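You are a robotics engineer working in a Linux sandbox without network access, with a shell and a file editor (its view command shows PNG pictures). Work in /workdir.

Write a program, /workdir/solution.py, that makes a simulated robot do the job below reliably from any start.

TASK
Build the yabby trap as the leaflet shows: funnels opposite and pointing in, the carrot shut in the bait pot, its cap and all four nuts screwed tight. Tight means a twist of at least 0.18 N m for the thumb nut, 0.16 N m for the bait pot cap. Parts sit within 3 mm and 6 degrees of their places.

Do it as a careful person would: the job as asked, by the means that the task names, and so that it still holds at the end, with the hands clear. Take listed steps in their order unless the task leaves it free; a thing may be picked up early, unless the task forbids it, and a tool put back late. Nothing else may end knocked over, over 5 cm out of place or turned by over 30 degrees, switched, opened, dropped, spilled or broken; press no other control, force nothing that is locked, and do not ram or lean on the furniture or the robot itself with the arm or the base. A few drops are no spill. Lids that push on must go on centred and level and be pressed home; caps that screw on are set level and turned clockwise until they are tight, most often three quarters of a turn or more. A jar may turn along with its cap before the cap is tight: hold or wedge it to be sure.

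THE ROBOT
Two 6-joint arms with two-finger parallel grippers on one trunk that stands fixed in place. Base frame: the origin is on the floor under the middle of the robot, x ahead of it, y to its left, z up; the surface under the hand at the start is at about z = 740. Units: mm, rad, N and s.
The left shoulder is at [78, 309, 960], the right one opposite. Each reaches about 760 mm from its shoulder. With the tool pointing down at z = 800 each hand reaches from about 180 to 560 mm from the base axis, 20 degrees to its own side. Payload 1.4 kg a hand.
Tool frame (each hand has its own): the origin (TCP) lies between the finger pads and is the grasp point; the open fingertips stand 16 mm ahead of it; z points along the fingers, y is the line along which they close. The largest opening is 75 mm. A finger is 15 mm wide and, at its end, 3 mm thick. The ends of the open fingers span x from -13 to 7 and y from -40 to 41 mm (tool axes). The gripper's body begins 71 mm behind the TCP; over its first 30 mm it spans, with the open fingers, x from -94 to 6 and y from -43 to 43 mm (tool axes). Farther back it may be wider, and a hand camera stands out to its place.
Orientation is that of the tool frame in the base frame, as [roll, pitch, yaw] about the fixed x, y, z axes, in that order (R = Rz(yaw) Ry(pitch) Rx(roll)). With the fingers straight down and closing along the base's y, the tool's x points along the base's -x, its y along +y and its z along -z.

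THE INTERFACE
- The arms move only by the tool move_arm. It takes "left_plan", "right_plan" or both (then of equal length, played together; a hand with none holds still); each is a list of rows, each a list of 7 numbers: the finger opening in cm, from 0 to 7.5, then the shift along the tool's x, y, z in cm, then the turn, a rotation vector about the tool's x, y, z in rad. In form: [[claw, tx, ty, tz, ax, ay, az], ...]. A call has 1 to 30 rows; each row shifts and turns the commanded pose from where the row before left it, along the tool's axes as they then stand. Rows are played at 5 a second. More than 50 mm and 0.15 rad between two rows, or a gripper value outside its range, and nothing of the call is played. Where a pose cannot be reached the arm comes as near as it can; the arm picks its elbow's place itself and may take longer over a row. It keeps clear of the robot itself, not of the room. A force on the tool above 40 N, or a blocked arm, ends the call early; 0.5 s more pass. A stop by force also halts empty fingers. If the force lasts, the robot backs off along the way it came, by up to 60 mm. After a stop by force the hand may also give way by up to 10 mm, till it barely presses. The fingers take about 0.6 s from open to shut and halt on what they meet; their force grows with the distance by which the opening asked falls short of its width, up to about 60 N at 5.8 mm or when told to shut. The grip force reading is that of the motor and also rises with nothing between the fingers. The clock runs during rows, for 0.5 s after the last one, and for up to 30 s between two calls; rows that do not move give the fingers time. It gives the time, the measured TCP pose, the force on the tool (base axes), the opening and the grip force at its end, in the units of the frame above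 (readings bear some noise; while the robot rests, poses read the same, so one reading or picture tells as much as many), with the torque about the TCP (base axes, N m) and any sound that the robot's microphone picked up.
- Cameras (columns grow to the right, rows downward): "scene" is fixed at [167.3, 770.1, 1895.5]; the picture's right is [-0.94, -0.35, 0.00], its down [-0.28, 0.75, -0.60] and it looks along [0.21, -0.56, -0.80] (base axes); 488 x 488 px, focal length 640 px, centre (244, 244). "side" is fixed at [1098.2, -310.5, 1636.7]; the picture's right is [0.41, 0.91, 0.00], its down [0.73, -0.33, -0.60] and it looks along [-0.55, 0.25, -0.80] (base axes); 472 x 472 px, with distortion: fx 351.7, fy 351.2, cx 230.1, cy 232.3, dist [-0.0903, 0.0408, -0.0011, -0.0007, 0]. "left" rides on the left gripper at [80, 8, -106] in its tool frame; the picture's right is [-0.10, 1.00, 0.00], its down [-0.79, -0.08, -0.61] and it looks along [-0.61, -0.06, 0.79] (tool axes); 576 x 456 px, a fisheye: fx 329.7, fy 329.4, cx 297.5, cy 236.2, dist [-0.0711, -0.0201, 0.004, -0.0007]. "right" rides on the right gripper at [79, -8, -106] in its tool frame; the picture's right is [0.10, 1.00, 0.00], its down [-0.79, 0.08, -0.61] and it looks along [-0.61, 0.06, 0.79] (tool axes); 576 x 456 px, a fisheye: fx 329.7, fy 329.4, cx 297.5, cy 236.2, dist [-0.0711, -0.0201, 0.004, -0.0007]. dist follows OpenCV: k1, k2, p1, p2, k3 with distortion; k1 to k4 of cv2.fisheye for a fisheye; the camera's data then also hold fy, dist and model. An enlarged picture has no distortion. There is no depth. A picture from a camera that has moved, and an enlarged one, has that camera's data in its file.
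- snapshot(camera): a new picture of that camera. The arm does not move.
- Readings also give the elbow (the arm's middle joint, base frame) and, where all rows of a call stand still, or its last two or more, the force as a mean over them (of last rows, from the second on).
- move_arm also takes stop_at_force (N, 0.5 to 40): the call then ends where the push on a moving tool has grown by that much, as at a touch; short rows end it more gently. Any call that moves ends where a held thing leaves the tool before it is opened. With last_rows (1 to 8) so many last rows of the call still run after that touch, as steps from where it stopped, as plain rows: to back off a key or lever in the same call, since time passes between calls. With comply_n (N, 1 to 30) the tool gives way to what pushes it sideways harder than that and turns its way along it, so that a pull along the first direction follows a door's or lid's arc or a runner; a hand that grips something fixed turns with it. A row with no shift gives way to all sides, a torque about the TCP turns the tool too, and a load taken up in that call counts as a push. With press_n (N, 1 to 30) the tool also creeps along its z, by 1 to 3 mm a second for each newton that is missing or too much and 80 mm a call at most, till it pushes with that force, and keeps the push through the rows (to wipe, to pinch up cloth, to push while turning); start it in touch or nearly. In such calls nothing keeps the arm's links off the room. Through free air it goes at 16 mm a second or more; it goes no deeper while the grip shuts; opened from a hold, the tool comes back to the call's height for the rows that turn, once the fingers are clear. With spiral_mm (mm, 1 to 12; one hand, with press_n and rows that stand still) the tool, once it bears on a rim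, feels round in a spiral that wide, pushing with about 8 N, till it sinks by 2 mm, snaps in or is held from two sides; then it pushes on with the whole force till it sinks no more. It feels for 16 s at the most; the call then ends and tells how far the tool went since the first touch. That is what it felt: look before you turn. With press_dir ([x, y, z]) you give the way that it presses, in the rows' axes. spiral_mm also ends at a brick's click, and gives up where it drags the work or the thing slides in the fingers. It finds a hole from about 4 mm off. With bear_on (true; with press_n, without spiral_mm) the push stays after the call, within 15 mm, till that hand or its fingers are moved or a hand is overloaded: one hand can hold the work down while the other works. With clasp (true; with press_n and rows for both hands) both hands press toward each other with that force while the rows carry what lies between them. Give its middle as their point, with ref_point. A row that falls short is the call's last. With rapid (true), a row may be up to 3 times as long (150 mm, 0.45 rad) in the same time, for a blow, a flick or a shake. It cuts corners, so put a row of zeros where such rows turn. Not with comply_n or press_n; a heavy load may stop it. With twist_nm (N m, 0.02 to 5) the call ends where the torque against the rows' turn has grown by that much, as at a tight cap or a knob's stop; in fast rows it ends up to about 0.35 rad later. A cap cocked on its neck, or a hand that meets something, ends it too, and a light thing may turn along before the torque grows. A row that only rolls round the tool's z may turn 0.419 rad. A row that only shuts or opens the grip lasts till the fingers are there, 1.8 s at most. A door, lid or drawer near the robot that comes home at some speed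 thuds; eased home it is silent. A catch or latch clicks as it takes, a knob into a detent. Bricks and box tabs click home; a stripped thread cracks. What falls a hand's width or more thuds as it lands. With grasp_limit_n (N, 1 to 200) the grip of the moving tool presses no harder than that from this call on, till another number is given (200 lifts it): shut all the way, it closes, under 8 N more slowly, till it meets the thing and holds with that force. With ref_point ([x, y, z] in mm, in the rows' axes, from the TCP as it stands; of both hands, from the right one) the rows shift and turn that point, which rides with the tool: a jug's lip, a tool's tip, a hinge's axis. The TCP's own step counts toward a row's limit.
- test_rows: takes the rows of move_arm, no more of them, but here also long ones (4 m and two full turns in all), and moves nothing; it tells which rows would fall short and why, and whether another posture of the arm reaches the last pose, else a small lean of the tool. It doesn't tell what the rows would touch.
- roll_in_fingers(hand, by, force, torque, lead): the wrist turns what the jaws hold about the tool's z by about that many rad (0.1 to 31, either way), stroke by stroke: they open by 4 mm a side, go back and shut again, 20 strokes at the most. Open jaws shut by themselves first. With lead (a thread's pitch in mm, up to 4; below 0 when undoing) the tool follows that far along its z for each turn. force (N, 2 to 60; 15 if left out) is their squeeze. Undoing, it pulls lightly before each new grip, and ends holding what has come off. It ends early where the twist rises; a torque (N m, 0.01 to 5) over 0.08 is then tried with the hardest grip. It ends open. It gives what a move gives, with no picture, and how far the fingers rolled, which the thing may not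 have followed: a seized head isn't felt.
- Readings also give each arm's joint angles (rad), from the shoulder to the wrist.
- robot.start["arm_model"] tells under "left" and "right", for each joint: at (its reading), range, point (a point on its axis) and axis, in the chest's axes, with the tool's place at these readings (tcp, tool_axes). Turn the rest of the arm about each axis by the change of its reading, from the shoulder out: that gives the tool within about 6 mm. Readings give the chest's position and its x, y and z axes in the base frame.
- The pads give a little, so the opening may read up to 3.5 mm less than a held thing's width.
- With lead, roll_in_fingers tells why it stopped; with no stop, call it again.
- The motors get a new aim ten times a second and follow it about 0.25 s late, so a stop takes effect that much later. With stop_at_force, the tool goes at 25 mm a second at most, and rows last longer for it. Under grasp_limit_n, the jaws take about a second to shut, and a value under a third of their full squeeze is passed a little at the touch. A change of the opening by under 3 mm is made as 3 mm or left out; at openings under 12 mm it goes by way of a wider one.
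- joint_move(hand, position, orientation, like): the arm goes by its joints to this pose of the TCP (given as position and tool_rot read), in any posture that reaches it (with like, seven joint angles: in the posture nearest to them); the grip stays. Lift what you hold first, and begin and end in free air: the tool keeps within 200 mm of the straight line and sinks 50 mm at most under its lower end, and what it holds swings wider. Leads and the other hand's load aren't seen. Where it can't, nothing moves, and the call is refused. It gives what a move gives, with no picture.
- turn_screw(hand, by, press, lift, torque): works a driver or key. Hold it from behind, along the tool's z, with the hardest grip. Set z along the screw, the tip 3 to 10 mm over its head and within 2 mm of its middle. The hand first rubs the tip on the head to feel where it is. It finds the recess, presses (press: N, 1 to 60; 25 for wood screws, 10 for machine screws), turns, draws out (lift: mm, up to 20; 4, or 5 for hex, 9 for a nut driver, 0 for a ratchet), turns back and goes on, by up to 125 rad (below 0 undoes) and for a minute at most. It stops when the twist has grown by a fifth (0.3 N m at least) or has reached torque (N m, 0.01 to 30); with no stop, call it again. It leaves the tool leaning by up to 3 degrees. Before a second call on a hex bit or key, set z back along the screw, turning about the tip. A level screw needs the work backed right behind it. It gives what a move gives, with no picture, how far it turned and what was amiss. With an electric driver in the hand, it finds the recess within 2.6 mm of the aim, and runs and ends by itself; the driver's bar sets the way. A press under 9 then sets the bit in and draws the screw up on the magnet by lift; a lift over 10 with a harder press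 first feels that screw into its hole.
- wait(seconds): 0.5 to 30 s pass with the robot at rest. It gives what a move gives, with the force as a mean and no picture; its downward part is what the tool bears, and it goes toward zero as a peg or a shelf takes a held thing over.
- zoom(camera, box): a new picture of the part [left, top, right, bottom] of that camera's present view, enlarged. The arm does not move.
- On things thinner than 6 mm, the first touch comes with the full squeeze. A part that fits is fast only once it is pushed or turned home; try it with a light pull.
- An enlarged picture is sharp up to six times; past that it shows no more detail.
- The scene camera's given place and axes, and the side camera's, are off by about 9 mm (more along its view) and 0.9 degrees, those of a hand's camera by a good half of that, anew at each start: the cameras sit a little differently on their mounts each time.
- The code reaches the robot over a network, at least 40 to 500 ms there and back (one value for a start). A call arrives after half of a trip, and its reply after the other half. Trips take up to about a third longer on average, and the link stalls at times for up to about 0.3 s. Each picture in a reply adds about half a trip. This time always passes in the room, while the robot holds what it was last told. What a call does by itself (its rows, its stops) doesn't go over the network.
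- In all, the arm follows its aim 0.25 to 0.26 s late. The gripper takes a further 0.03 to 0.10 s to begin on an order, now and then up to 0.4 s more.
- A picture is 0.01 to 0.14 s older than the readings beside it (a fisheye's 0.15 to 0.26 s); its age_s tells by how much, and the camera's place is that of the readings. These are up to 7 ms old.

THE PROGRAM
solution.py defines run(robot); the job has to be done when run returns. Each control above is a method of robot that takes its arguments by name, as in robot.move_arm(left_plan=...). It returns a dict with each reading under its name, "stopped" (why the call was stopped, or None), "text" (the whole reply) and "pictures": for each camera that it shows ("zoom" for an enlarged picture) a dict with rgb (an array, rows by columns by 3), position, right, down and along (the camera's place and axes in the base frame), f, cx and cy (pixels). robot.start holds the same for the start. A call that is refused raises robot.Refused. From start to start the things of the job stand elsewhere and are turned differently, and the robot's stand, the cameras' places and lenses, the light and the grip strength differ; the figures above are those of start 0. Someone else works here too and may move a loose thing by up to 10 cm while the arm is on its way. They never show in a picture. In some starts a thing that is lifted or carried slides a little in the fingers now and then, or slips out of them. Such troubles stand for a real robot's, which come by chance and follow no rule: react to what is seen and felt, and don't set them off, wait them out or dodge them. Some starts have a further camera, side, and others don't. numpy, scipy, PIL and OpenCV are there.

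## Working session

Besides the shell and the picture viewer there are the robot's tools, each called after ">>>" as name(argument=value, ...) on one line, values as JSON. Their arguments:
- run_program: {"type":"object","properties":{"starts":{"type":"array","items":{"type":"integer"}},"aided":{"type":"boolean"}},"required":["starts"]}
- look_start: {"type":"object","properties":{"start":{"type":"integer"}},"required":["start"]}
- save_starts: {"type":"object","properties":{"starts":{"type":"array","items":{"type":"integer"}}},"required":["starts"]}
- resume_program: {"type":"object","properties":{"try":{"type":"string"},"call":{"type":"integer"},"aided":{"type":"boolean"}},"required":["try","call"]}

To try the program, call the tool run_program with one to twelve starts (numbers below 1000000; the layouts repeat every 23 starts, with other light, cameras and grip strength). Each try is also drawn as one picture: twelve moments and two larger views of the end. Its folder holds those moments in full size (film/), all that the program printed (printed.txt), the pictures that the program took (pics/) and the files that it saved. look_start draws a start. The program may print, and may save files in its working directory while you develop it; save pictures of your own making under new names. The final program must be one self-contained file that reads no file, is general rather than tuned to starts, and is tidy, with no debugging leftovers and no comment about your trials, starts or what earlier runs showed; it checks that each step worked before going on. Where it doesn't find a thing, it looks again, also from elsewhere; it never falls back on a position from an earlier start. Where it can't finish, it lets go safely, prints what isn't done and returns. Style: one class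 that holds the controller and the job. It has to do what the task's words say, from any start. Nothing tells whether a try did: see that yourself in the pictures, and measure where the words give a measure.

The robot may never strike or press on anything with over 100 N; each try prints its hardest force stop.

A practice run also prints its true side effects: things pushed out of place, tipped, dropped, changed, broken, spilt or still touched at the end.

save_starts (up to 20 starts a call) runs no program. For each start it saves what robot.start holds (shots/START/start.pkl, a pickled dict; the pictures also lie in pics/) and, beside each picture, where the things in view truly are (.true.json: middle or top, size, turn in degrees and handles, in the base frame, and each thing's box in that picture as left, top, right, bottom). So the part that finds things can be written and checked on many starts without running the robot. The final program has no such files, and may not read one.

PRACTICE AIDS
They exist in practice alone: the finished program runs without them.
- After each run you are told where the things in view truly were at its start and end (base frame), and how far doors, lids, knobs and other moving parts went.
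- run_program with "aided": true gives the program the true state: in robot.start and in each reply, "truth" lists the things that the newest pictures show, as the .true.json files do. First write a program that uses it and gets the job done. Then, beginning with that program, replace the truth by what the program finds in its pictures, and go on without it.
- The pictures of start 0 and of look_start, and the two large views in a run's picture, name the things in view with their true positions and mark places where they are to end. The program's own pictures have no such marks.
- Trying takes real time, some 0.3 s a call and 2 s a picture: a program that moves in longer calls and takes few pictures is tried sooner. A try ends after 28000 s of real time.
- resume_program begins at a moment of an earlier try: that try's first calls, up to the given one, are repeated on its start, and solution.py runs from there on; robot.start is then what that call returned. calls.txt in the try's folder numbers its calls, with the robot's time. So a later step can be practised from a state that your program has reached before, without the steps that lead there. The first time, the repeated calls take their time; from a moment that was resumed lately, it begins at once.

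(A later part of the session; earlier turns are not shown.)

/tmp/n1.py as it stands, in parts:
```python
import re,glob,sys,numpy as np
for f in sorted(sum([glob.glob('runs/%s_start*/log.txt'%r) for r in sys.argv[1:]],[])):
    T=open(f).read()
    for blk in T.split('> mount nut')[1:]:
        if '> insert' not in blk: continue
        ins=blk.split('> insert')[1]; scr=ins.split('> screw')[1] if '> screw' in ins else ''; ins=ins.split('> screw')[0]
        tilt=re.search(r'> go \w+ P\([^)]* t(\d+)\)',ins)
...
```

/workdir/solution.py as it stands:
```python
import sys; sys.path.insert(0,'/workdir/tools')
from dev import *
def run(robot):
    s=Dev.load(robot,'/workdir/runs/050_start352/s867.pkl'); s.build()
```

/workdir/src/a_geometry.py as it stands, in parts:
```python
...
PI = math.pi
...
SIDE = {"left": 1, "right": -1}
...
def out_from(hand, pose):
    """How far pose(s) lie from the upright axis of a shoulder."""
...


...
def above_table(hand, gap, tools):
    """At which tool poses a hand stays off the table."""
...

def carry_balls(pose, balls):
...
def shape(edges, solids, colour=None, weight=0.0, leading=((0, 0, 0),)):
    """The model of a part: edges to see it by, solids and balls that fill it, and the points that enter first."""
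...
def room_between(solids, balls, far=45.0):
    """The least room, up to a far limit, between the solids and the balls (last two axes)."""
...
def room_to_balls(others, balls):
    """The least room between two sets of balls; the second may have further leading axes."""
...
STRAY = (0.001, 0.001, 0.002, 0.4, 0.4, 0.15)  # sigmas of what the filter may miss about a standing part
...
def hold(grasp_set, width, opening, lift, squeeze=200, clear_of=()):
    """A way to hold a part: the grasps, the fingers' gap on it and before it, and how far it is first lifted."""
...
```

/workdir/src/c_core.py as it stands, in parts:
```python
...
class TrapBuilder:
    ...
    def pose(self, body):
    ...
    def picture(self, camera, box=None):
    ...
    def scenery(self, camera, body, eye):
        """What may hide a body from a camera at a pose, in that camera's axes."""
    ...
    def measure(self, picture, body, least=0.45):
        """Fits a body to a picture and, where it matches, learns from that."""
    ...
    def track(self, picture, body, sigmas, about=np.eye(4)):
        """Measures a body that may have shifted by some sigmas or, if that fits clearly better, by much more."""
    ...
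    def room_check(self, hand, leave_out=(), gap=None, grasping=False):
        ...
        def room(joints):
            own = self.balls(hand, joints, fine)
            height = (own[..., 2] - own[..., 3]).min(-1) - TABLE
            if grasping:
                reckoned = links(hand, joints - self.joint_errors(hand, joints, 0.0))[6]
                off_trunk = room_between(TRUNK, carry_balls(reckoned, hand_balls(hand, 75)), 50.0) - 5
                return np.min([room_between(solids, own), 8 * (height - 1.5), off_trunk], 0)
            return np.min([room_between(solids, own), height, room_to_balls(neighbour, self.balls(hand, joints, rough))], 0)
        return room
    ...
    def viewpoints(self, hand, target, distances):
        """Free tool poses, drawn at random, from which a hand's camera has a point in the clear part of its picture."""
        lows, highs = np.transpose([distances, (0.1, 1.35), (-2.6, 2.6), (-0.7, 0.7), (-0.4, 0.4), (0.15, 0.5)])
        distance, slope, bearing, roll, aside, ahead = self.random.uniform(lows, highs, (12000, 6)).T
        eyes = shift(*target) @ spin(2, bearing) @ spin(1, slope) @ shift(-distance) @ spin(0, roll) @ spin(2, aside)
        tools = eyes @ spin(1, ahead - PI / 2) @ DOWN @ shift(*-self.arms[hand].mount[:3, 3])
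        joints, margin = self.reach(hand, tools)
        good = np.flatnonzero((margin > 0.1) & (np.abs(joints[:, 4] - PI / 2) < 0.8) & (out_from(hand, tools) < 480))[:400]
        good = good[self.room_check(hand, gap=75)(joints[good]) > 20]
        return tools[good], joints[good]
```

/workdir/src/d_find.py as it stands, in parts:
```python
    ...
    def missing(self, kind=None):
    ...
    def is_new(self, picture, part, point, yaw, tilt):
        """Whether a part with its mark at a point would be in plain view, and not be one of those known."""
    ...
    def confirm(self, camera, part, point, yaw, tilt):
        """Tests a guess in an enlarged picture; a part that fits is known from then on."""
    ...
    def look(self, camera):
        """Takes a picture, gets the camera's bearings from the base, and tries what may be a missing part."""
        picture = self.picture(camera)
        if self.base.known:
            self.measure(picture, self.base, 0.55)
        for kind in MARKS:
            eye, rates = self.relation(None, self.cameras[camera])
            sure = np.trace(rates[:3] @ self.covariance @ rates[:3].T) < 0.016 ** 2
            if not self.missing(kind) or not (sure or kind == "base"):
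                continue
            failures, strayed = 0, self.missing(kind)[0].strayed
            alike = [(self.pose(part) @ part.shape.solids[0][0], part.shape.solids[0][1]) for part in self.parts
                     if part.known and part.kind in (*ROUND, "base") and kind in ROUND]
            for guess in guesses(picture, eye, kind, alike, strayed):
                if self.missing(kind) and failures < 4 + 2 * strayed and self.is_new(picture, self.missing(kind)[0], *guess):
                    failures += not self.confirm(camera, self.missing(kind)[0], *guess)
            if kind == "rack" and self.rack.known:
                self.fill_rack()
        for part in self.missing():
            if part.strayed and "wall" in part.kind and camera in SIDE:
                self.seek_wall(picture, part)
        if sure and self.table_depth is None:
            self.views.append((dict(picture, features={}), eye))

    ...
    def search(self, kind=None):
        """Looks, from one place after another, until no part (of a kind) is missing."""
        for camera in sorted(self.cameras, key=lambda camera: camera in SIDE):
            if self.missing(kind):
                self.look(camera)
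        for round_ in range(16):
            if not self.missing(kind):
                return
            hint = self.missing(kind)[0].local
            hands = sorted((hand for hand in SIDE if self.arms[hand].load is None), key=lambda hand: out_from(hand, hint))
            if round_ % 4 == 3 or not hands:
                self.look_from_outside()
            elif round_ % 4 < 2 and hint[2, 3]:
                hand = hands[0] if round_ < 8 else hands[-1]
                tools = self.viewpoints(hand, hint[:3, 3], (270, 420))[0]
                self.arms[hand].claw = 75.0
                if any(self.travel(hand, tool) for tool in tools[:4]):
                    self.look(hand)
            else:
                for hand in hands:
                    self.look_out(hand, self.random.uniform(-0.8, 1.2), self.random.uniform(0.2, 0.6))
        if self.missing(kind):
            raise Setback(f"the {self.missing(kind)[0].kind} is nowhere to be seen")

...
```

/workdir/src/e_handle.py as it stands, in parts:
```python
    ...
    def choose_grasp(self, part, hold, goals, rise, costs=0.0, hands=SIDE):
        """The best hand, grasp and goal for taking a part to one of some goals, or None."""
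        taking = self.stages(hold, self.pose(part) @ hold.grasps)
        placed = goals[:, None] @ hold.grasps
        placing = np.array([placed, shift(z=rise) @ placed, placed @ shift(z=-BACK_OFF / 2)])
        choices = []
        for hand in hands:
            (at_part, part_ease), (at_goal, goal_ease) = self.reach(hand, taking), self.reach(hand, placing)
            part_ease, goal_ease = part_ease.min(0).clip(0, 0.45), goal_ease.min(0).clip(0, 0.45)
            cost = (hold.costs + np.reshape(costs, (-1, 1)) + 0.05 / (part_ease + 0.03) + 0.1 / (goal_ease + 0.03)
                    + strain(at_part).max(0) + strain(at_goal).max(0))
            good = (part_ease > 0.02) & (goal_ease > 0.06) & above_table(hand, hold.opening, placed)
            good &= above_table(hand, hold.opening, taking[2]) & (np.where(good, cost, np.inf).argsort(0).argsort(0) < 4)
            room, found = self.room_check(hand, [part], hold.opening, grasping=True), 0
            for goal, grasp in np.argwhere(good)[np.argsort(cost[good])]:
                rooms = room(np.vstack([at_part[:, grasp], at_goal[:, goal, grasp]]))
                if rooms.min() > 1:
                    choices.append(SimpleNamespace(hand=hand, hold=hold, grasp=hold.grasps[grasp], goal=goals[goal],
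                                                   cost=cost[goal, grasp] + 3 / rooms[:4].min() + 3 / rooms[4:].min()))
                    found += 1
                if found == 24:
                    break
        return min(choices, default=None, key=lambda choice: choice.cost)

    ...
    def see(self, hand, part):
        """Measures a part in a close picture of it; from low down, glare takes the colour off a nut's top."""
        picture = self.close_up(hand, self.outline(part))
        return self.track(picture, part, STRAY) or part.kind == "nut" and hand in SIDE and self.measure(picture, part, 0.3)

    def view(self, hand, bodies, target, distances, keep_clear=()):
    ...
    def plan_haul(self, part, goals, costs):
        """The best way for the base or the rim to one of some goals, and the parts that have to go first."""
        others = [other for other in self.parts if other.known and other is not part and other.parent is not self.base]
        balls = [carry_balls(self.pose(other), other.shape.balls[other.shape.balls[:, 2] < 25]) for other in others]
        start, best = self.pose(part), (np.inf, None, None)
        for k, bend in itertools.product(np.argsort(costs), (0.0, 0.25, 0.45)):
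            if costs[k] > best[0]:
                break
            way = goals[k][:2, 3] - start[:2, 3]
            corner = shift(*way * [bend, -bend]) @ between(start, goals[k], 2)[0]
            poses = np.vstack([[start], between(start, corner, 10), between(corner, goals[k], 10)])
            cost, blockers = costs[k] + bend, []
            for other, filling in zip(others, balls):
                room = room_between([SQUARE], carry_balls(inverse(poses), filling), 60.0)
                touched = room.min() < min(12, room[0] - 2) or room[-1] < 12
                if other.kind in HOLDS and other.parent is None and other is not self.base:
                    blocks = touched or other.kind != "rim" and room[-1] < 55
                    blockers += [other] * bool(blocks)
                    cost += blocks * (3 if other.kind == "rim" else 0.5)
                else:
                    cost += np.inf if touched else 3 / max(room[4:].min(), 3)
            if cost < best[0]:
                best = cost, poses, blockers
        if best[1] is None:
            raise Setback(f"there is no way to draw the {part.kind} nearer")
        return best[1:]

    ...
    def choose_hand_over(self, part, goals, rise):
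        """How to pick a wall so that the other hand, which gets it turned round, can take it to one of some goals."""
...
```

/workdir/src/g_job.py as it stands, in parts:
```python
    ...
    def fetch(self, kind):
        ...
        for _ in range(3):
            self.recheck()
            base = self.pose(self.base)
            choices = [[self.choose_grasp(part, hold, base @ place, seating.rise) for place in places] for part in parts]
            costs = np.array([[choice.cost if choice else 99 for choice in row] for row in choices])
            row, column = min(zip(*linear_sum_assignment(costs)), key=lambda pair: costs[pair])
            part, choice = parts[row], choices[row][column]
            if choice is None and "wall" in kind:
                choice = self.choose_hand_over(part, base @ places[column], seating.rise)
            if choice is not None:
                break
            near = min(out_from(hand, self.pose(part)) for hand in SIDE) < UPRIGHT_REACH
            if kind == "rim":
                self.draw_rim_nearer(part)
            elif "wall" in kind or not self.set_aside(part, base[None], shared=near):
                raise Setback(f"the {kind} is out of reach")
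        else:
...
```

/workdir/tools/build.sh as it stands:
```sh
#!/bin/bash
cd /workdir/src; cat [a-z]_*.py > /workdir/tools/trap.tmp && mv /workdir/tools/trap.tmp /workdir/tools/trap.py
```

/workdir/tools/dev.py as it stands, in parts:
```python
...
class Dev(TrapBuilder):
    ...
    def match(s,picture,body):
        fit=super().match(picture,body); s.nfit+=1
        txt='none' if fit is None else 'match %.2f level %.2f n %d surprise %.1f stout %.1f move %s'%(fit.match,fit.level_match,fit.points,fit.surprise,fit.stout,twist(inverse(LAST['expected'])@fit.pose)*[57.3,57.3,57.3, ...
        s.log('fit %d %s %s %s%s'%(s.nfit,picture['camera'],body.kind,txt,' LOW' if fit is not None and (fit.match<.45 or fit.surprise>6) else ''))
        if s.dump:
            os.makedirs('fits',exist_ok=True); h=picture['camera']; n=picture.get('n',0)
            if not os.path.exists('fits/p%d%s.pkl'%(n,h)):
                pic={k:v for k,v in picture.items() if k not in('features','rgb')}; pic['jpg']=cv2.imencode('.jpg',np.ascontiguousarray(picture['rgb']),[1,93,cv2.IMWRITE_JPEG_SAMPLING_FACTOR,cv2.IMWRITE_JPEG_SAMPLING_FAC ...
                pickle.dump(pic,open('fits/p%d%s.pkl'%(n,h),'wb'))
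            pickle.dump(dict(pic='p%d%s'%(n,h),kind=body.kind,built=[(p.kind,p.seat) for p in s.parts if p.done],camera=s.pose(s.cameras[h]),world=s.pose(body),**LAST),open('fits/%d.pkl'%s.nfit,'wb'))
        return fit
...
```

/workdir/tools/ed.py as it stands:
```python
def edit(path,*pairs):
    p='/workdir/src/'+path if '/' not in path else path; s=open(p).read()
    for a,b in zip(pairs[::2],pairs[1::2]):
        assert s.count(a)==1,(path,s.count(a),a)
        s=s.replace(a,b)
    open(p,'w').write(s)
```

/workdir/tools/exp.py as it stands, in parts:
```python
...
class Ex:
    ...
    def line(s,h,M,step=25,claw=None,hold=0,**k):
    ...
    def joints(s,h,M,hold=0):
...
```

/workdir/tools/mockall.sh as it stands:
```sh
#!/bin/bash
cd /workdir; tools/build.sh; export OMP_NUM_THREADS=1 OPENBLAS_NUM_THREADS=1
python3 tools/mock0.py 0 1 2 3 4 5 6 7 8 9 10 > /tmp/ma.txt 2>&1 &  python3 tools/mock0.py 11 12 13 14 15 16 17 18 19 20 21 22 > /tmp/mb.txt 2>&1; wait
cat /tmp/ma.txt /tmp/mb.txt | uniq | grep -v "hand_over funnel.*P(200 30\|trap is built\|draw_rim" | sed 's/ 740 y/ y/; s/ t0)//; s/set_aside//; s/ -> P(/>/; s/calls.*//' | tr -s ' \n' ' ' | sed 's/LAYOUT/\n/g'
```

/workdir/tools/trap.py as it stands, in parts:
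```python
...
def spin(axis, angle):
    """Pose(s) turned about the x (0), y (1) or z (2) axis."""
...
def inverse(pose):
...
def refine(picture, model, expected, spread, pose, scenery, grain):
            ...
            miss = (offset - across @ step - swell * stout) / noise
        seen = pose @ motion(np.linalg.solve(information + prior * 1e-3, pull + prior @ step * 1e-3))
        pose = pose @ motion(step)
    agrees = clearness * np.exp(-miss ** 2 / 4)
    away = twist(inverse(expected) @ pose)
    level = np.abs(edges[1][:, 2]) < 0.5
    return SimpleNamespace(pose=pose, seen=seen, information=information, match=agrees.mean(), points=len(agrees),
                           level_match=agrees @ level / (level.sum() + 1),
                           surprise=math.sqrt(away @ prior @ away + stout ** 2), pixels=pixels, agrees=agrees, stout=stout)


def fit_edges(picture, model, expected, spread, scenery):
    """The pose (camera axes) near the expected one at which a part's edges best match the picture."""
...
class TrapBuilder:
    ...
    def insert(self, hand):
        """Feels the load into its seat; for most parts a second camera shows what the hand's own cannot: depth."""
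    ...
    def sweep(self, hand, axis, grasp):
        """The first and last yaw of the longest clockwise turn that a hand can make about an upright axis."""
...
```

```bash
cd /workdir; python3 /tmp/n1.py 051; sed -n 366,539p src/a_geometry.py; sed -n '1,/def play/p' src/c_core.py
```

```text
051_start352 t10 | -6.2 C1.7 E+ L -0.3 strokes 13 
def lathe(profile, pose=np.eye(4), count=36):
    """Outline edges of a convex body turned from (radius, height) pairs that rise."""
    profile = np.array([(0, profile[0][1]), *profile, (0, profile[-1][1])], float)
    slope = np.diff(profile, axis=0)
    normals = np.c_[slope[:, 1], np.zeros(len(slope)), -slope[:, 0]] / length(slope)[:, None]
    corners = np.c_[profile[:, 0] * (1 + (PI / count) ** 2 / 3), np.zeros(len(profile)), profile[:, 1]]
    edges, none = [], np.zeros(3)
    for k in range(count):
        before, here, middle, there = pose @ spin(2, (k + np.array([-0.5, 0, 0.5, 1])) * 2 * PI / count)
        points, faces = carry(here, corners), normals @ middle[:3, :3].T
        for i in range(1, len(profile) - 1):
            edges.append([points[i], carry(there, corners)[i], faces[i - 1], faces[i], none])
            if i < len(profile) - 2:
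                edges.append([points[i], points[i + 1], before[:3, :3] @ normals[i], faces[i], none])
    return edges


def round_shape(profile, colour, weight):
    radius, height = np.max(profile, 0)
    return shape(lathe(profile), [drum(radius, 0, height)], colour, weight)


def fingers_shape(gap):
    """The outlines of the two fingers as the hand's own camera sees them."""
    edges = []
    for side in (-1, 1):
        outer = np.c_[7.87 + (16 - FINGER_Z) * 0.011, gap / 2 + FINGER_THICKNESS, FINGER_Z]
        inner = np.array([[-50, gap / 2 + 1.94, -33.2], [-5.36, gap / 2 - 0.81, 14.9], [7.87, gap / 2 - 0.81, 14.9]])
        for line, outward in ((outer, side), (inner, -side)):
            line = line * [1, side, 1]
            edges += [[start, end, (-1, outward * 0.01, 1), (1, 0, -1), (1, 1, 1)] for start, end in zip(line, line[1:])]
    return shape(edges, [])


SHAPES = {"base": base_shape(), "post": post_shape(), "mesh wall": wall_shape(False),
          "funnel wall": wall_shape(True), "rack": rack_shape(), "rim": rim_shape(), "leaflet": leaflet_shape(),
          "fingers": fingers_shape(75),
          "nut": round_shape(((6.9, 0), (13.1, 2.4), (13.1, 12.4)), "brass", 0.4),
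          "cap": round_shape(((25.9, 0), (25.9, 22.7), (24.2, 24.4)), "orange", 0.2),
          "carrot": round_shape(((13.0, 0), (14.6, 9.4), (14.5, 47.5), (13.6, 48.6)), "orange", 0.3)}
KIT = {"base": 1, "rack": 1, "leaflet": 1, "rim": 1, "cap": 1, "carrot": 1, "nut": 4, "post": 4,
       "mesh wall": 2, "funnel wall": 2}
ROUND = ("nut", "cap", "carrot")
# Half width and half height of the parts that can topple, and the tilts from which they fall back upright.
TOPPLING = {"carrot": (14.5, 24.3, (0, 0.17)), "post": (11.0, POST_HEIGHT / 2, (0, 0.08))}
TRUNK = (block((-70, -440, 770), (160, 440, 862)), drum(45, 860, 1900),
         drum(62, 860, 990, shift(60, 300)), drum(62, 860, 990, shift(60, -300)))
SQUARE = block((-127, -127, 0), (127, 127, ROD_TOP))
LAYER = block((-200, -900, TABLE), (1000, 900, TABLE + ROD_TOP))


def tilted(kind, tilt):
    """The pose of a part that touches the table at a tilt, with its middle over the origin."""
    radius, middle, _ = TOPPLING.get(kind, (0, 0, ()))
    return shift(z=radius * abs(math.sin(tilt)) + middle * abs(math.cos(tilt))) @ spin(1, tilt) @ shift(z=-middle)


def room_between(solids, balls, far=45.0):
    """The least room, up to a far limit, between the solids and the balls (last two axes)."""
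    flat = balls.reshape(-1, 4)
    room = np.full(len(flat), far)
    for pose, half in solids:
        extent = np.abs(pose[:3, :3]) @ half[:3] + far
        near = np.flatnonzero(flat[:, 2] - flat[:, 3] < pose[2, 3] + extent[2])
        for axis in (1, 0):
            near = near[np.abs(flat[near, axis] - pose[axis, 3]) - flat[near, 3] < extent[axis]]
        if len(near):
            beyond = np.abs((flat[near, :3] - pose[:3, 3]) @ (pose[:3, :3] @ SLABS.T)) - half
            distance = np.maximum(length(np.maximum(beyond[:, :3], 0)), beyond.max(1))
            room[near] = np.minimum(room[near], distance - flat[near, 3])
    return room.reshape(balls.shape[:-1]).min(-1)


def room_to_balls(others, balls):
    """The least room between two sets of balls; the second may have further leading axes."""
    square = ((balls[..., :3] ** 2).sum(-1)[..., None] - 2 * balls[..., :3] @ others[:, :3].T
              + (others[:, :3] ** 2).sum(-1))
    return (np.sqrt(np.maximum(square, 0)) - others[:, 3] - balls[..., 3:]).min((-1, -2))


def hidden(points, solids, balls):
    """Which points (camera axes) lie behind the solids or the balls."""
    distance = length(points)
    rays = points / distance[:, None]
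    depth = rays @ balls[:, :3].T
    aside = length(balls[:, :3]) ** 2 - depth ** 2
    covered = ((aside < balls[:, 3] ** 2) & (depth > 0) & (depth < distance[:, None] + balls[:, 3] / 2)).any(1)
    for pose, half in solids:
        normals = pose[:3, :3] @ SLABS.T
        inner = half - 0.4
        if half[3] == half[0]:
            inner = inner * [0.92, 0.92, 1, 0.92, 0.92]
        rate, middle = rays @ normals + 1e-9, pose[:3, 3] @ normals
        first, second = (middle - inner) / rate, (middle + inner) / rate
        enter, leave = np.minimum(first, second).max(1), np.maximum(first, second).min(1)
        covered |= (enter < leave) & (leave > 0) & (enter < distance)
    return covered


# ------------------------------------------------------------------ how the parts are held and where they go

PAD = np.array([[1.0, 0.0, 9.0]])
BACK_OFF = 60.0
UPRIGHT_REACH = 438.0
GRIPPED = (0.012, 0.025, 0.012, 1.2, 0.5, 1.2)  # sigmas of a part's place in the fingers that have just shut
SLIDE = (0.01, 0.03, 0.01, 1.0, 0.1, 2.0)  # sigmas of its creep in them
SQUAT = (0.3, 0.3, 0.3, 0.5, 1.0, 0.8)  # how much of both is left for a round part, which hardly swings
NUDGE = (0, 0, 0.002, 0.5, 0.5, 0)  # sigmas of the base's creep on the table
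STRAY = (0.001, 0.001, 0.002, 0.4, 0.4, 0.15)  # sigmas of what the filter may miss about a standing part
ON_ROD = (0.004, 0.004, 0.26, 0.5, 0.5, 3.5)  # sigmas of a post that may not be in its socket
RACKED = (0.04, 0.002, 0.006, 2, 1.5, 0.7)  # sigmas of a wall's place in its slot of the rack
ASKEW = (0.1, 0.04, 0.06, 30, 7, 8)  # sigmas of a wall that has fallen back onto the rack
ALL_ROUND, BOTH_WAYS = np.arange(24) * PI / 12, (0, PI)
TILTS = np.radians([0, 10, 20, 30, 37, 44, 50])
WALL_PINCH = WALL_HEIGHT - 9


def grasps(points, yaws, tilts, best_tilt=None, leans=(0.0,)):
    """Tool poses in a part's axes that put the pads on one of the points (x, z, cost), and their costs."""
    rows = np.array([(*point, yaw, tilt, lean) for point in points for yaw in yaws for tilt in tilts for lean in leans])
    x, z, cost, yaw, tilt, lean = rows.T
    poses = spin(2, yaw) @ shift(x, 0, z) @ spin(0, lean) @ spin(1, -tilt) @ DOWN @ shift(*-PAD[0])
    return poses, cost + 2 * lean ** 2 + (0 if best_tilt is None else 2 * (tilt - best_tilt) ** 2)


def hold(grasp_set, width, opening, lift, squeeze=200, clear_of=()):
    """A way to hold a part: the grasps, the fingers' gap on it and before it, and how far it is first lifted."""
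    poses, costs = grasp_set
    hands = np.vstack([hand_balls(hand, opening) for hand in SIDE])
    room = np.min([room_between(clear_of, carry_balls(poses @ shift(z=-back), hands)) for back in (0, 30, 60)], 0)
    return SimpleNamespace(grasps=poses[room > 6], costs=(costs + 3 / room)[room > 6], width=width, opening=opening,
                           lift=lift, squeeze=squeeze)


def by_the_tips(usual):
    """A hold with the part nearer to the ends of the fingers, which reaches a little farther."""
    return SimpleNamespace(**dict(vars(usual), grasps=usual.grasps @ shift(4.5, 0, -5.4)))


def seats(places, height, yaws, contact, sinks=0.0):
    """Place by place, the poses on the base at which a part is let go.

    With them go the height at which it first touches and how far it sinks afterwards.
    """
    poses = (places @ shift(z=height))[:, None] @ spin(2, np.array(yaws, float))
    return SimpleNamespace(places=poses, contact=contact, rise=contact + 25 - poses[0, 0, 2, 3], sinks=sinks)


WALL_HOLD = hold(grasps([(x, WALL_PINCH, abs(x) / 80) for x in (0, -25, 25, -50, -70)], BOTH_WAYS, TILTS[:6], 0.35),
                 3, 26, 45)
HOLDS = {"nut": hold(grasps([(0, 10, 0), (0, 12.2, 0.3)], ALL_ROUND, TILTS, 0), 24, 48, 35),
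         "cap": hold(grasps([(0, 17, 0)], ALL_ROUND, TILTS, 0), 51, 75, 35),
         "upright cap": hold(grasps([(0, 17, 0)], ALL_ROUND, [0], 0), 51, 75, 35),
         "carrot": hold(grasps([(0, 45, 0)], ALL_ROUND, TILTS, 0), 28, 54, 35, 20),
         "post": hold(grasps([(0, 80, 0), (0, 95, 0.2), (0, 105, 0.5)], ALL_ROUND[::6], np.r_[TILTS, 0.98, 1.08], 0.45),
                      22, 48, 30),
         "mesh wall": WALL_HOLD, "funnel wall": WALL_HOLD,
         "give wall": hold(grasps([(-70, WALL_PINCH, 0)], BOTH_WAYS, TILTS[4:5], 0), 3, 26, 45),
         "take wall": hold(grasps([(-50, WALL_PINCH, 0)], BOTH_WAYS, TILTS[5:6], 0), 3, 30, 0),
         "rim": hold(grasps([(x, GRIP_HEIGHT, abs(x) / 60) for x in (0, -10)], BOTH_WAYS, TILTS[:6], 0.2,
                            np.radians(np.arange(-50, 51, 10))), 25, 48, 30),
         "wire": hold(grasps([(x, GRIP_HEIGHT - 1, 0) for x in (-60, -80)], BOTH_WAYS, TILTS, 0.5), 5, 34, 0),
         "base": hold(grasps([(0, 36, 0)], ALL_ROUND, TILTS, 0.5), 43, 75, 0, clear_of=SHAPES["base"].solids[1:])}
ANY_TILT = np.radians(np.arange(-180, 180, 2.5))
RIGHTING = {kind: hold(grasps([(0, height, 0)], BOTH_WAYS, ANY_TILT), HOLDS[kind].width, HOLDS[kind].opening, 35,
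                       HOLDS[kind].squeeze) for kind, height in (("carrot", 35), ("post", 80))}
MIDDLE = np.eye(4)[None]
# In the leaflet's order.  The rim's handle runs along the funnel walls.
SEATS = {"carrot": seats(MIDDLE, 20, ALL_ROUND, POT_TOP), "cap": seats(MIDDLE, 43, ALL_ROUND, POT_TOP, 5),
         "post": seats(CORNERS, SOCKET_FLOOR, ALL_ROUND[::6], ROD_TOP),
         "mesh wall": seats(SLOTS[1::2], 0, BOTH_WAYS, POST_TOP), "funnel wall": seats(SLOTS[::2], 0, [0], POST_TOP),
         "rim": seats(MIDDLE, POST_TOP, BOTH_WAYS, ROD_TOP), "nut": seats(CORNERS, 135.5, ALL_ROUND, ROD_TOP, 5.5)}
THREADS = {"nut": SimpleNamespace(pitch=1.0, tight=360.0, grasp=grasps([(0, 11.5, 0)], [0], [0], 0)[0][0]),
           "cap": SimpleNamespace(pitch=4.0, tight=280.0, grasp=grasps([(0, 17, 0)], [0], [0], 0)[0][0])}


# ------------------------------------------------------------------ the controller

class Setback(Exception):
    """A step did not work."""


class Body:
    """A part, a camera or a piece of the robot: its pose from its parent and its states in the filter."""

    def __init__(self, kind, parent, local, index):
        self.kind, self.parent, self.local, self.index = kind, parent, local, index
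        self.shape = SHAPES.get(kind)
        self.known = self.done = self.strayed = False
        self.seat = None


class TrapBuilder:
    """The controller of the two arms, what it believes about the room, and the job."""

    def __init__(self, robot):
        self.robot = robot
        self.reply = robot.start
        self.random = np.random.default_rng(1)
        self.covariance = np.zeros((0, 0))
        self.bodies, self.arms, self.cameras = [], {}, {}
        self.lenses = pictures = robot.start["pictures"]
        trunk = self.add("frame", None, shift(60, 0, 960), [0.02, 0.025, 1e-4, 2, 2, 2])
        for hand, side in SIDE.items():
            joints = self.read_joints(hand)
            arm = SimpleNamespace(joints=joints, aim=joints.copy(), drift=np.inf, claw=75.0, gap=75.0, load=None,
                                  hold=None, way=np.zeros(6), sag=np.zeros(6), errors=JOINT_ERRORS.copy(),
                                  index=self.extend(JOINT_SPREADS.ravel()),
                                  mount=inverse(links(hand, joints)[6]) @ camera_pose(pictures[hand]))
            arm.root = self.add("frame", trunk, shift(0, 300 * side), [0.006, 0.006, 1e-4, 2.5, 2.5, 2])
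            arm.tool = self.add("fingers", hand, np.eye(4), [0.002] * 3 + [1.0, 1.0, 1.5])
            self.arms[hand] = arm
            self.cameras[hand] = self.add("camera", arm.tool, arm.mount, [0.007] * 3 + [3.2, 3.2, 5.6])
        for name in set(pictures) - set(SIDE):
            self.cameras[name] = self.add("camera", None, camera_pose(pictures[name]), [0.012] * 3 + [7, 7, 14])
        self.parts = [self.add(kind, None, np.eye(4), np.ones(6)) for kind, count in KIT.items() for _ in range(count)]
        self.base, self.rack, self.leaflet = self.parts[:3]
        self.views, self.table_depth = [], None

    # -------------------------------------------------------------- what is believed

    def extend(self, sigmas):
        """Adds states to the filter and gives their indices."""
        size = len(self.covariance)
        self.covariance = np.pad(self.covariance, (0, len(sigmas)))
        self.covariance[size:, size:] = np.diag(np.square(sigmas))
        return slice(size, size + len(sigmas))

    def add(self, kind, parent, local, sigmas):
        """A new body; its parent is another body, a hand's name or, for the room, None."""
        self.bodies.append(Body(kind, parent, local, self.extend(sigmas)))
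        return self.bodies[-1]

    def rebase(self, body, parent, local, sigmas, about=np.eye(4)):
        """Believes a body anew; the sigmas hold in the axes given as a pose in the body."""
        body.parent, body.local = parent, local
        self.covariance[body.index, :] = self.covariance[:, body.index] = 0
        self.loosen(body, sigmas, about)

    def loosen(self, body, sigmas, about=np.eye(4)):
        root = adjoint(about) * sigmas
        self.covariance[body.index, body.index] += root @ root.T

    def error_terms(self, hand, joints, way):
        """What each row of JOINT_ERRORS is multiplied by (last two axes)."""
        torque = own_weight(hand, links(hand, joints))
        return np.stack(np.broadcast_arrays(1.0, 1.0, torque, way, np.tanh(torque / 0.05)), -2)

    def joint_errors(self, hand, joints, way):
        """True minus read joint angles."""
        return (self.error_terms(hand, joints, way) * self.arms[hand].errors).sum(-2)

    def true_joints(self, hand):
        arm = self.arms[hand]
        return arm.joints + self.joint_errors(hand, arm.joints, arm.way)

    def stand(self, hand):
        """Takes poses from an arm's own reckoning into the room."""
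        return self.pose(self.arms[hand].root) @ shift(-60, -300 * SIDE[hand], -960)

    def pose(self, body):
        if body is None:
            return np.eye(4)
        if isinstance(body, str):
            return self.stand(body) @ links(body, self.true_joints(body))[6]
        return self.pose(body.parent) @ body.local

    def tool(self, hand):
        return self.pose(self.arms[hand].tool)

    def rates(self, body):
        """The twist of a body (room's axes) for a change of each state."""
        if body is None:
            return np.zeros((6, len(self.covariance)))
        if isinstance(body, str):
            arm = self.arms[body]
            rates = self.rates(arm.root)
            twists = adjoint(self.stand(body)) @ joint_twists(body, links(body, self.true_joints(body)))
            rates[:, arm.index] = np.hstack([twists * term for term in self.error_terms(body, arm.joints, arm.way)])
            return rates
        rates = self.rates(body.parent)
        rates[:, body.index] += adjoint(self.pose(body))
        return rates

    def relation(self, observer, body):
        """A body's pose from an observer, and its twist (own axes) for a change of each state."""
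        pose = self.pose(body)
        return inverse(self.pose(observer)) @ pose, adjoint(inverse(pose)) @ (self.rates(body) - self.rates(observer))

    def correct(self, change):
        for arm in self.arms.values():
            arm.errors = arm.errors + change[arm.index].reshape(-1, 6)
        for body in self.bodies:
            body.local = body.local @ motion(change[body.index])

    def learn(self, observer, body, seen, information):
        """An iterated Kalman update by a measured pose of a body from an observer."""
        floor = np.diag([0.0015 ** 2] * 3 + [0.12 ** 2] * 3)
        information = np.linalg.solve(np.eye(6) + information @ floor, information)
        total = np.zeros(len(self.covariance))
        for _ in range(3):
            pose, rates = self.relation(observer, body)
            shared = self.covariance @ rates.T
            gain = shared @ np.linalg.solve(np.eye(6) + information @ rates @ shared, information)
            change = gain @ (twist(inverse(pose) @ seen) + rates @ total) - total
            self.correct(change)
            total += change
        self.covariance -= gain @ shared.T
        self.covariance = (self.covariance + self.covariance.T) / 2

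    def solids(self, leave_out=()):
        """The solids of the robot's trunk and of all parts whose places are known; those done belong to the base."""
        solids = list(TRUNK)
        for part in self.parts:
            if part.known and not part.done and part not in leave_out:
                pose = self.pose(part)
                solids += [(pose @ solid, half) for solid, half in part.shape.solids]
        return solids

    def balls(self, hand, joints, tool_balls):
        return carry_balls(self.stand(hand), arm_balls(hand, joints, tool_balls))

    # -------------------------------------------------------------- seeing

    def picture(self, camera, box=None):
        if box is None:
            picture = self.robot.snapshot(camera=camera)["pictures"][camera]
        else:
            picture = self.robot.zoom(camera=camera, box=[float(edge) for edge in box])["pictures"]["zoom"]
        if camera in SIDE:
            self.note_joints(camera, solve(camera, camera_pose(picture) @ inverse(self.arms[camera].mount))[0])
        return dict(picture, camera=camera)

    def close_up(self, camera, points, border=10.0):
        """A picture that is enlarged to points in the room, with a border in mm."""
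        lens = self.lenses[camera]
        points = carry(inverse(self.pose(self.cameras[camera])), points)
        size = np.array(lens["rgb"].shape[1::-1])
        pixels = project(lens, points).clip(0, size)
        scale = lens["f"] / length(points).min()
        side = max(np.ptp(pixels, axis=0).max() + 2 * border * scale, size[0] * scale / 5, size[0] / 6)
        if side > 0.8 * size.min():
            return self.picture(camera)
        corner = ((pixels.min(0) + pixels.max(0) - side) / 2).clip(0, size - side)
        return self.picture(camera, np.r_[corner, corner + side])

    def scenery(self, camera, body, eye):
        """What may hide a body from a camera at a pose, in that camera's axes."""
        to_camera = inverse(eye)
        if body.kind == "fingers":
            return OPEN_VIEW
        balls = []
        for hand, arm in self.arms.items():
            in_tool = hand_balls(hand, arm.gap)
            if hand == camera:
                balls.append(carry_balls(inverse(self.cameras[hand].local), in_tool[:-len(CAMERA)]) + [0, 0, 0, 0.5])
            else:
                in_room = self.balls(hand, self.true_joints(hand), carry_balls(arm.tool.local, in_tool))
                balls.append(carry_balls(to_camera, in_room) + [0, 0, 0, 2])
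        return SimpleNamespace(solids=[(to_camera @ pose, half) for pose, half in self.solids([body])],
                               balls=np.vstack(balls))

    def insight(self, hand, tool, body):
        """How much a picture that a hand takes at a pose would tell about a body."""
        eye = tool @ self.cameras[hand].local
        pose = inverse(eye) @ self.pose(body)
        edges = edge_points(self.lenses[hand], body.shape, pose, self.scenery(hand, body, eye), 12.0)
        _, normals, rates, _ = edge_pixels(self.lenses[hand], pose, edges)
        across = np.einsum("ni,nij->nj", normals, rates) * [0.01, 0.01, 0.01, 1, 1, 1]
        return np.linalg.slogdet(np.eye(6) + across.T @ across)[1]

    def match(self, picture, body):
        """Fits a body to a picture, near where it is believed to be."""
        camera = self.cameras[picture["camera"]]
        expected, rates = self.relation(camera, body)
        spread = rates @ self.covariance @ rates.T + np.diag([1e-4 ** 2] * 3 + [0.02 ** 2] * 3)
        return fit_edges(picture, body.shape, expected, spread, self.scenery(picture["camera"], body, self.pose(camera)))

    def measure(self, picture, body, least=0.45):
        """Fits a body to a picture and, where it matches, learns from that."""
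        fit = self.match(picture, body)
        if fit is None or fit.match < least or fit.surprise > 6:
            return False
        self.learn(self.cameras[picture["camera"]], body, fit.seen, fit.information)
        return True

    def track(self, picture, body, sigmas, about=np.eye(4)):
        """Measures a body that may have shifted by some sigmas or, if that fits clearly better, by much more."""
        before, best = self.covariance, (0.45, None, self.covariance)
        for factor, handicap in ((1, 0.0), (4, 1.0), (12, 1.6)):
            self.covariance = before.copy()
            self.loosen(body, np.multiply(sigmas, factor), about)
            fit = self.match(picture, body)
            if fit is not None and fit.surprise < 6 and fit.match - handicap / fit.points ** 0.5 > best[0]:
                best = fit.match - handicap / fit.points ** 0.5, fit, self.covariance
            if best[0] > 0.72:
                break
        _, fit, self.covariance = best
        if fit is not None:
            self.learn(self.cameras[picture["camera"]], body, fit.seen, fit.information)
        return fit is not None

    def see_load(self, picture, part):
        """Measures a held part, which may have crept down in the fingers and swung about them."""
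        tool = self.pose(part.parent)
        pads = inverse(self.pose(part)) @ shift(*carry(tool, PAD)[0]) @ spin(2, heading(tool))
        return self.track(picture, part, np.multiply(SLIDE, SQUAT if part.kind in ROUND else 1), pads)

    def outline(self, body):
        return carry(self.pose(body), body.shape.edges[:, :2].reshape(-1, 3))

    # -------------------------------------------------------------- moving

    def read_joints(self, hand):
        roll, pitch, yaw = self.reply[hand + "_tool_rot"]
        read = shift(*self.reply[hand + "_position"]) @ spin(2, yaw) @ spin(1, pitch) @ spin(0, roll)
        return solve(hand, read)[0]

    def note_joints(self, hand, joints):
        """Takes a new reading; the farther the joints have turned, the less is known of their play."""
        arm = self.arms[hand]
        travel = np.maximum(np.abs(joints - arm.joints) - 0.001, 0)
        arm.way = np.clip(arm.way + np.sign(joints - arm.joints) * travel / 0.002, -1, 1)
        kept = np.exp(-travel.sum() / 2 - np.minimum(travel, 0.01) * 20)
        play = np.arange(arm.index.start + 6, arm.index.start + 12)
        arm.errors[1] *= kept
        self.covariance[play, :] *= kept[:, None]
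        self.covariance[:, play] *= kept
        self.covariance[play, play] += (1 - kept ** 2) * PLAY ** 2
        arm.joints = joints

    def call(self, control, **arguments):
        self.reply = getattr(self.robot, control)(**arguments)
        for hand, arm in self.arms.items():
            self.note_joints(hand, self.read_joints(hand))
            arm.gap = self.reply[hand + "_finger_gap"]
        return self.reply["stopped"]

    def check_load(self, hand, stopped):
        arm = self.arms[hand]
        if arm.load is not None and (arm.gap < 0.4 * arm.hold.width or "left the tool" in (stopped or "")):
            part, arm.load = arm.load, None
            if self.over_seat(part, 15):
                self.put_in_seat(part)
            raise self.lose(part, "slipped out of the fingers")

    def lose(self, part, how):
        """Doubts where a part is or, for a loose one, keeps it only as a hint; gives the setback to raise."""
        if part.parent in (self.rack, self.base) or self.holder(part):
            self.loosen(part, RACKED)
        else:
            self.rebase(part, None, on_table(*self.pose(part)[:2, 3], heading(self.pose(part))), np.ones(6))
            part.known, part.strayed, part.seat = False, True, None
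        return Setback(f"the {part.kind} {how}")

    def play(self, hand, aims, **options):
```

```bash
cd /workdir; cat > /tmp/e3.py <<'E'
import sys; sys.path.insert(0,'/workdir/tools')
from ed import edit
edit('src/b_vision.py',''', pixels=pixels, agrees=agrees, stout=stout)''',''', pixels=pixels, agrees=agrees)''')
edit('tools/dev.py','fit.surprise,fit.stout,','fit.surprise,0,')
E
python3 /tmp/e3.py; tools/build.sh; cat tools/build.sh; awk 'length>120{print FILENAME": "FNR": "length}' src/*.py; python3 -m pyflakes tools/trap.py 2>&1 | head; python3 - <<'E'
import ast,re,collections
src=open('/workdir/tools/trap.py').read(); t=ast.parse(src)
names=[n.name for n in ast.walk(t) if isinstance(n,(ast.FunctionDef,ast.ClassDef))]
for n in t.body:
    if isinstance(n,ast.Assign):
        names+=[x.id for tg in n.targets for x in ast.walk(tg) if isinstance(x,ast.Name)]
for n in names:
    if len(re.findall(r'\b'+n+r'\b',src))<2: print('unused',n)
for f in ast.walk(t):
    if isinstance(f,ast.FunctionDef):
        st={x.id for x in ast.walk(f) if isinstance(x,ast.Name) and isinstance(x.ctx,ast.Store)}|{a.arg for a in f.args.args}
        ld={x.id for x in ast.walk(f) if isinstance(x,ast.Name) and isinstance(x.ctx,ast.Load)}
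        u=st-ld-{'_','self'}
        if u: print(f.name,u)
E
```

```text
#!/bin/bash
cd /workdir/src; cat [a-z]_*.py > /workdir/tools/trap.tmp && mv /workdir/tools/trap.tmp /workdir/tools/trap.py
src/a_geometry.py: 396: 121
src/c_core.py: 203: 121
src/c_core.py: 393: 124
src/c_core.py: 467: 123
src/d_find.py: 119: 125
src/d_find.py: 151: 122
src/e_handle.py: 42: 121
src/e_handle.py: 64: 123
src/e_handle.py: 191: 121
src/g_job.py: 48: 121
src/g_job.py: 67: 123
python3.13: No module named pyflakes
unused run
```

```bash
cd /workdir; cat > /tmp/e4.py <<'E'
import sys; sys.path.insert(0,'/workdir/tools')
from ed import edit
edit('src/a_geometry.py','''            edges += [[start, end, (-1, outward * 0.01, 1), (1, 0, -1), (1, 1, 1)] for start, end in zip(line, line[1:])]''',
'''            edges += [[*ends, (-1, outward * 0.01, 1), (1, 0, -1), (1, 1, 1)] for ends in zip(line, line[1:])]''')
edit('src/c_core.py','''        return fit_edges(picture, body.shape, expected, spread, self.scenery(picture["camera"], body, self.pose(camera)))''',
'''        scenery = self.scenery(picture["camera"], body, self.pose(camera))
        return fit_edges(picture, body.shape, expected, spread, scenery)''',
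'''            return np.min([room_between(solids, own), height, room_to_balls(neighbour, self.balls(hand, joints, rough))], 0)''',
'''            off_neighbour = room_to_balls(neighbour, self.balls(hand, joints, rough))
            return np.min([room_between(solids, own), height, off_neighbour], 0)''',
'''        good = np.flatnonzero((margin > 0.1) & (np.abs(joints[:, 4] - PI / 2) < 0.8) & (out_from(hand, tools) < 480))[:400]
''','''        easy = (margin > 0.1) & (np.abs(joints[:, 4] - PI / 2) < 0.8) & (out_from(hand, tools) < 480)
        good = np.flatnonzero(easy)[:400]
''')
edit('src/d_find.py','''                if self.missing(kind) and failures < 4 + 2 * strayed and self.is_new(picture, self.missing(kind)[0], *guess):
                    failures += not self.confirm(camera, self.missing(kind)[0], *guess)''',
'''                sought = self.missing(kind)
                if sought and failures < 4 + 2 * strayed and self.is_new(picture, sought[0], *guess):
                    failures += not self.confirm(camera, sought[0], *guess)''',
'''            hands = sorted((hand for hand in SIDE if self.arms[hand].load is None), key=lambda hand: out_from(hand, hint))
''','''            hands = [hand for hand in SIDE if self.arms[hand].load is None]
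            hands.sort(key=lambda hand: out_from(hand, hint))
''')
edit('src/e_handle.py','''            good &= above_table(hand, hold.opening, taking[2]) & (np.where(good, cost, np.inf).argsort(0).argsort(0) < 4)
''','''            ranks = np.where(good, cost, np.inf).argsort(0).argsort(0)
            good &= above_table(hand, hold.opening, taking[2]) & (ranks < 4)
''','''        return self.track(picture, part, STRAY) or part.kind == "nut" and hand in SIDE and self.measure(picture, part, 0.3)
''','''        glare = part.kind == "nut" and hand in SIDE
        return self.track(picture, part, STRAY) or glare and self.measure(picture, part, 0.3)
''','''        others = [other for other in self.parts if other.known and other is not part and other.parent is not self.base]
        balls = [carry_balls(self.pose(other), other.shape.balls[other.shape.balls[:, 2] < 25]) for other in others]
''' if False else '''@@''','''@@''') if False else None
E
python3 /tmp/e4.py; for l in src/e_handle.py:42 src/e_handle.py:64 src/e_handle.py:191 src/g_job.py:48 src/g_job.py:67; do sed -n "${l#*:}p" ${l%:*}; done; cat tools/ed.py
```

```text
            good &= above_table(hand, hold.opening, taking[2]) & (np.where(good, cost, np.inf).argsort(0).argsort(0) < 4)
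        return self.track(picture, part, STRAY) or part.kind == "nut" and hand in SIDE and self.measure(picture, part, 0.3)
        """Sets a lying part upright on whichever end suits the hand or, failing that, lays it down in a better place."""
            choices = [[self.choose_grasp(part, hold, base @ place, seating.rise) for place in places] for part in parts]
            part.seat = part.seat @ spin(2, self.sweep(choice.hand, choice.goal, grasp)[0]) @ grasp @ inverse(choice.grasp)
def edit(path,*pairs):
    p='/workdir/src/'+path if '/' not in path else path; s=open(p).read()
    for a,b in zip(pairs[::2],pairs[1::2]):
        assert s.count(a)==1,(path,s.count(a),a)
        s=s.replace(a,b)
    open(p,'w').write(s)
```

```bash
cd /workdir; cat > /tmp/e5.py <<'E'
import sys; sys.path.insert(0,'/workdir/tools')
from ed import edit
edit('src/e_handle.py','''            good &= above_table(hand, hold.opening, taking[2]) & (np.where(good, cost, np.inf).argsort(0).argsort(0) < 4)
''','''            ranks = np.where(good, cost, np.inf).argsort(0).argsort(0)
            good &= above_table(hand, hold.opening, taking[2]) & (ranks < 4)
''','''        return self.track(picture, part, STRAY) or part.kind == "nut" and hand in SIDE and self.measure(picture, part, 0.3)
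''','''        glare = part.kind == "nut" and hand in SIDE
        return self.track(picture, part, STRAY) or glare and self.measure(picture, part, 0.3)
''','''Sets a lying part upright on whichever end suits the hand or, failing that, lays it down in a better place.''',
'''Sets a lying part upright on whichever end suits the hand or, failing that, lays it in a better place.''')
edit('src/g_job.py','''            choices = [[self.choose_grasp(part, hold, base @ place, seating.rise) for place in places] for part in parts]
''','''            goals = base @ np.array(places)
            choices = [[self.choose_grasp(part, hold, goal, seating.rise) for goal in goals] for part in parts]
''','''self.choose_hand_over(part, base @ places[column], seating.rise)''','''self.choose_hand_over(part, goals[column], seating.rise)''',
'''            part.seat = part.seat @ spin(2, self.sweep(choice.hand, choice.goal, grasp)[0]) @ grasp @ inverse(choice.grasp)
''','''            first = self.sweep(choice.hand, choice.goal, grasp)[0]
            part.seat = part.seat @ spin(2, first) @ grasp @ inverse(choice.grasp)
''')
E
python3 /tmp/e5.py; tools/build.sh; awk 'length>120{print FILENAME": "FNR": "length}' src/*.py; timeout 570 tools/mockall.sh > /tmp/mockall3.out 2>&1; diff /tmp/mockall2.out /tmp/mockall3.out | cut -c1-200 | head -20; grep -c . /tmp/mockall3.out; grep -i "stopped\|error\|setback" /tmp/mockall3.out | cut -c1-300
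```

```text
23
```

```bash
cd /workdir; tools/build.sh; cp tools/trap.py solution.py; wc solution.py; python3 -c "import ast;ast.parse(open('solution.py').read())"; grep -n "open(\|import \|pickle\|/workdir" solution.py
```

```text
  2332  14971 125131 solution.py
8:import contextlib
9:import itertools
10:import math
11:import re
12:from types import SimpleNamespace
14:import cv2
15:import numpy as np
16:from scipy.optimize import linear_sum_assignment
17:from scipy.sparse.csgraph import dijkstra
```

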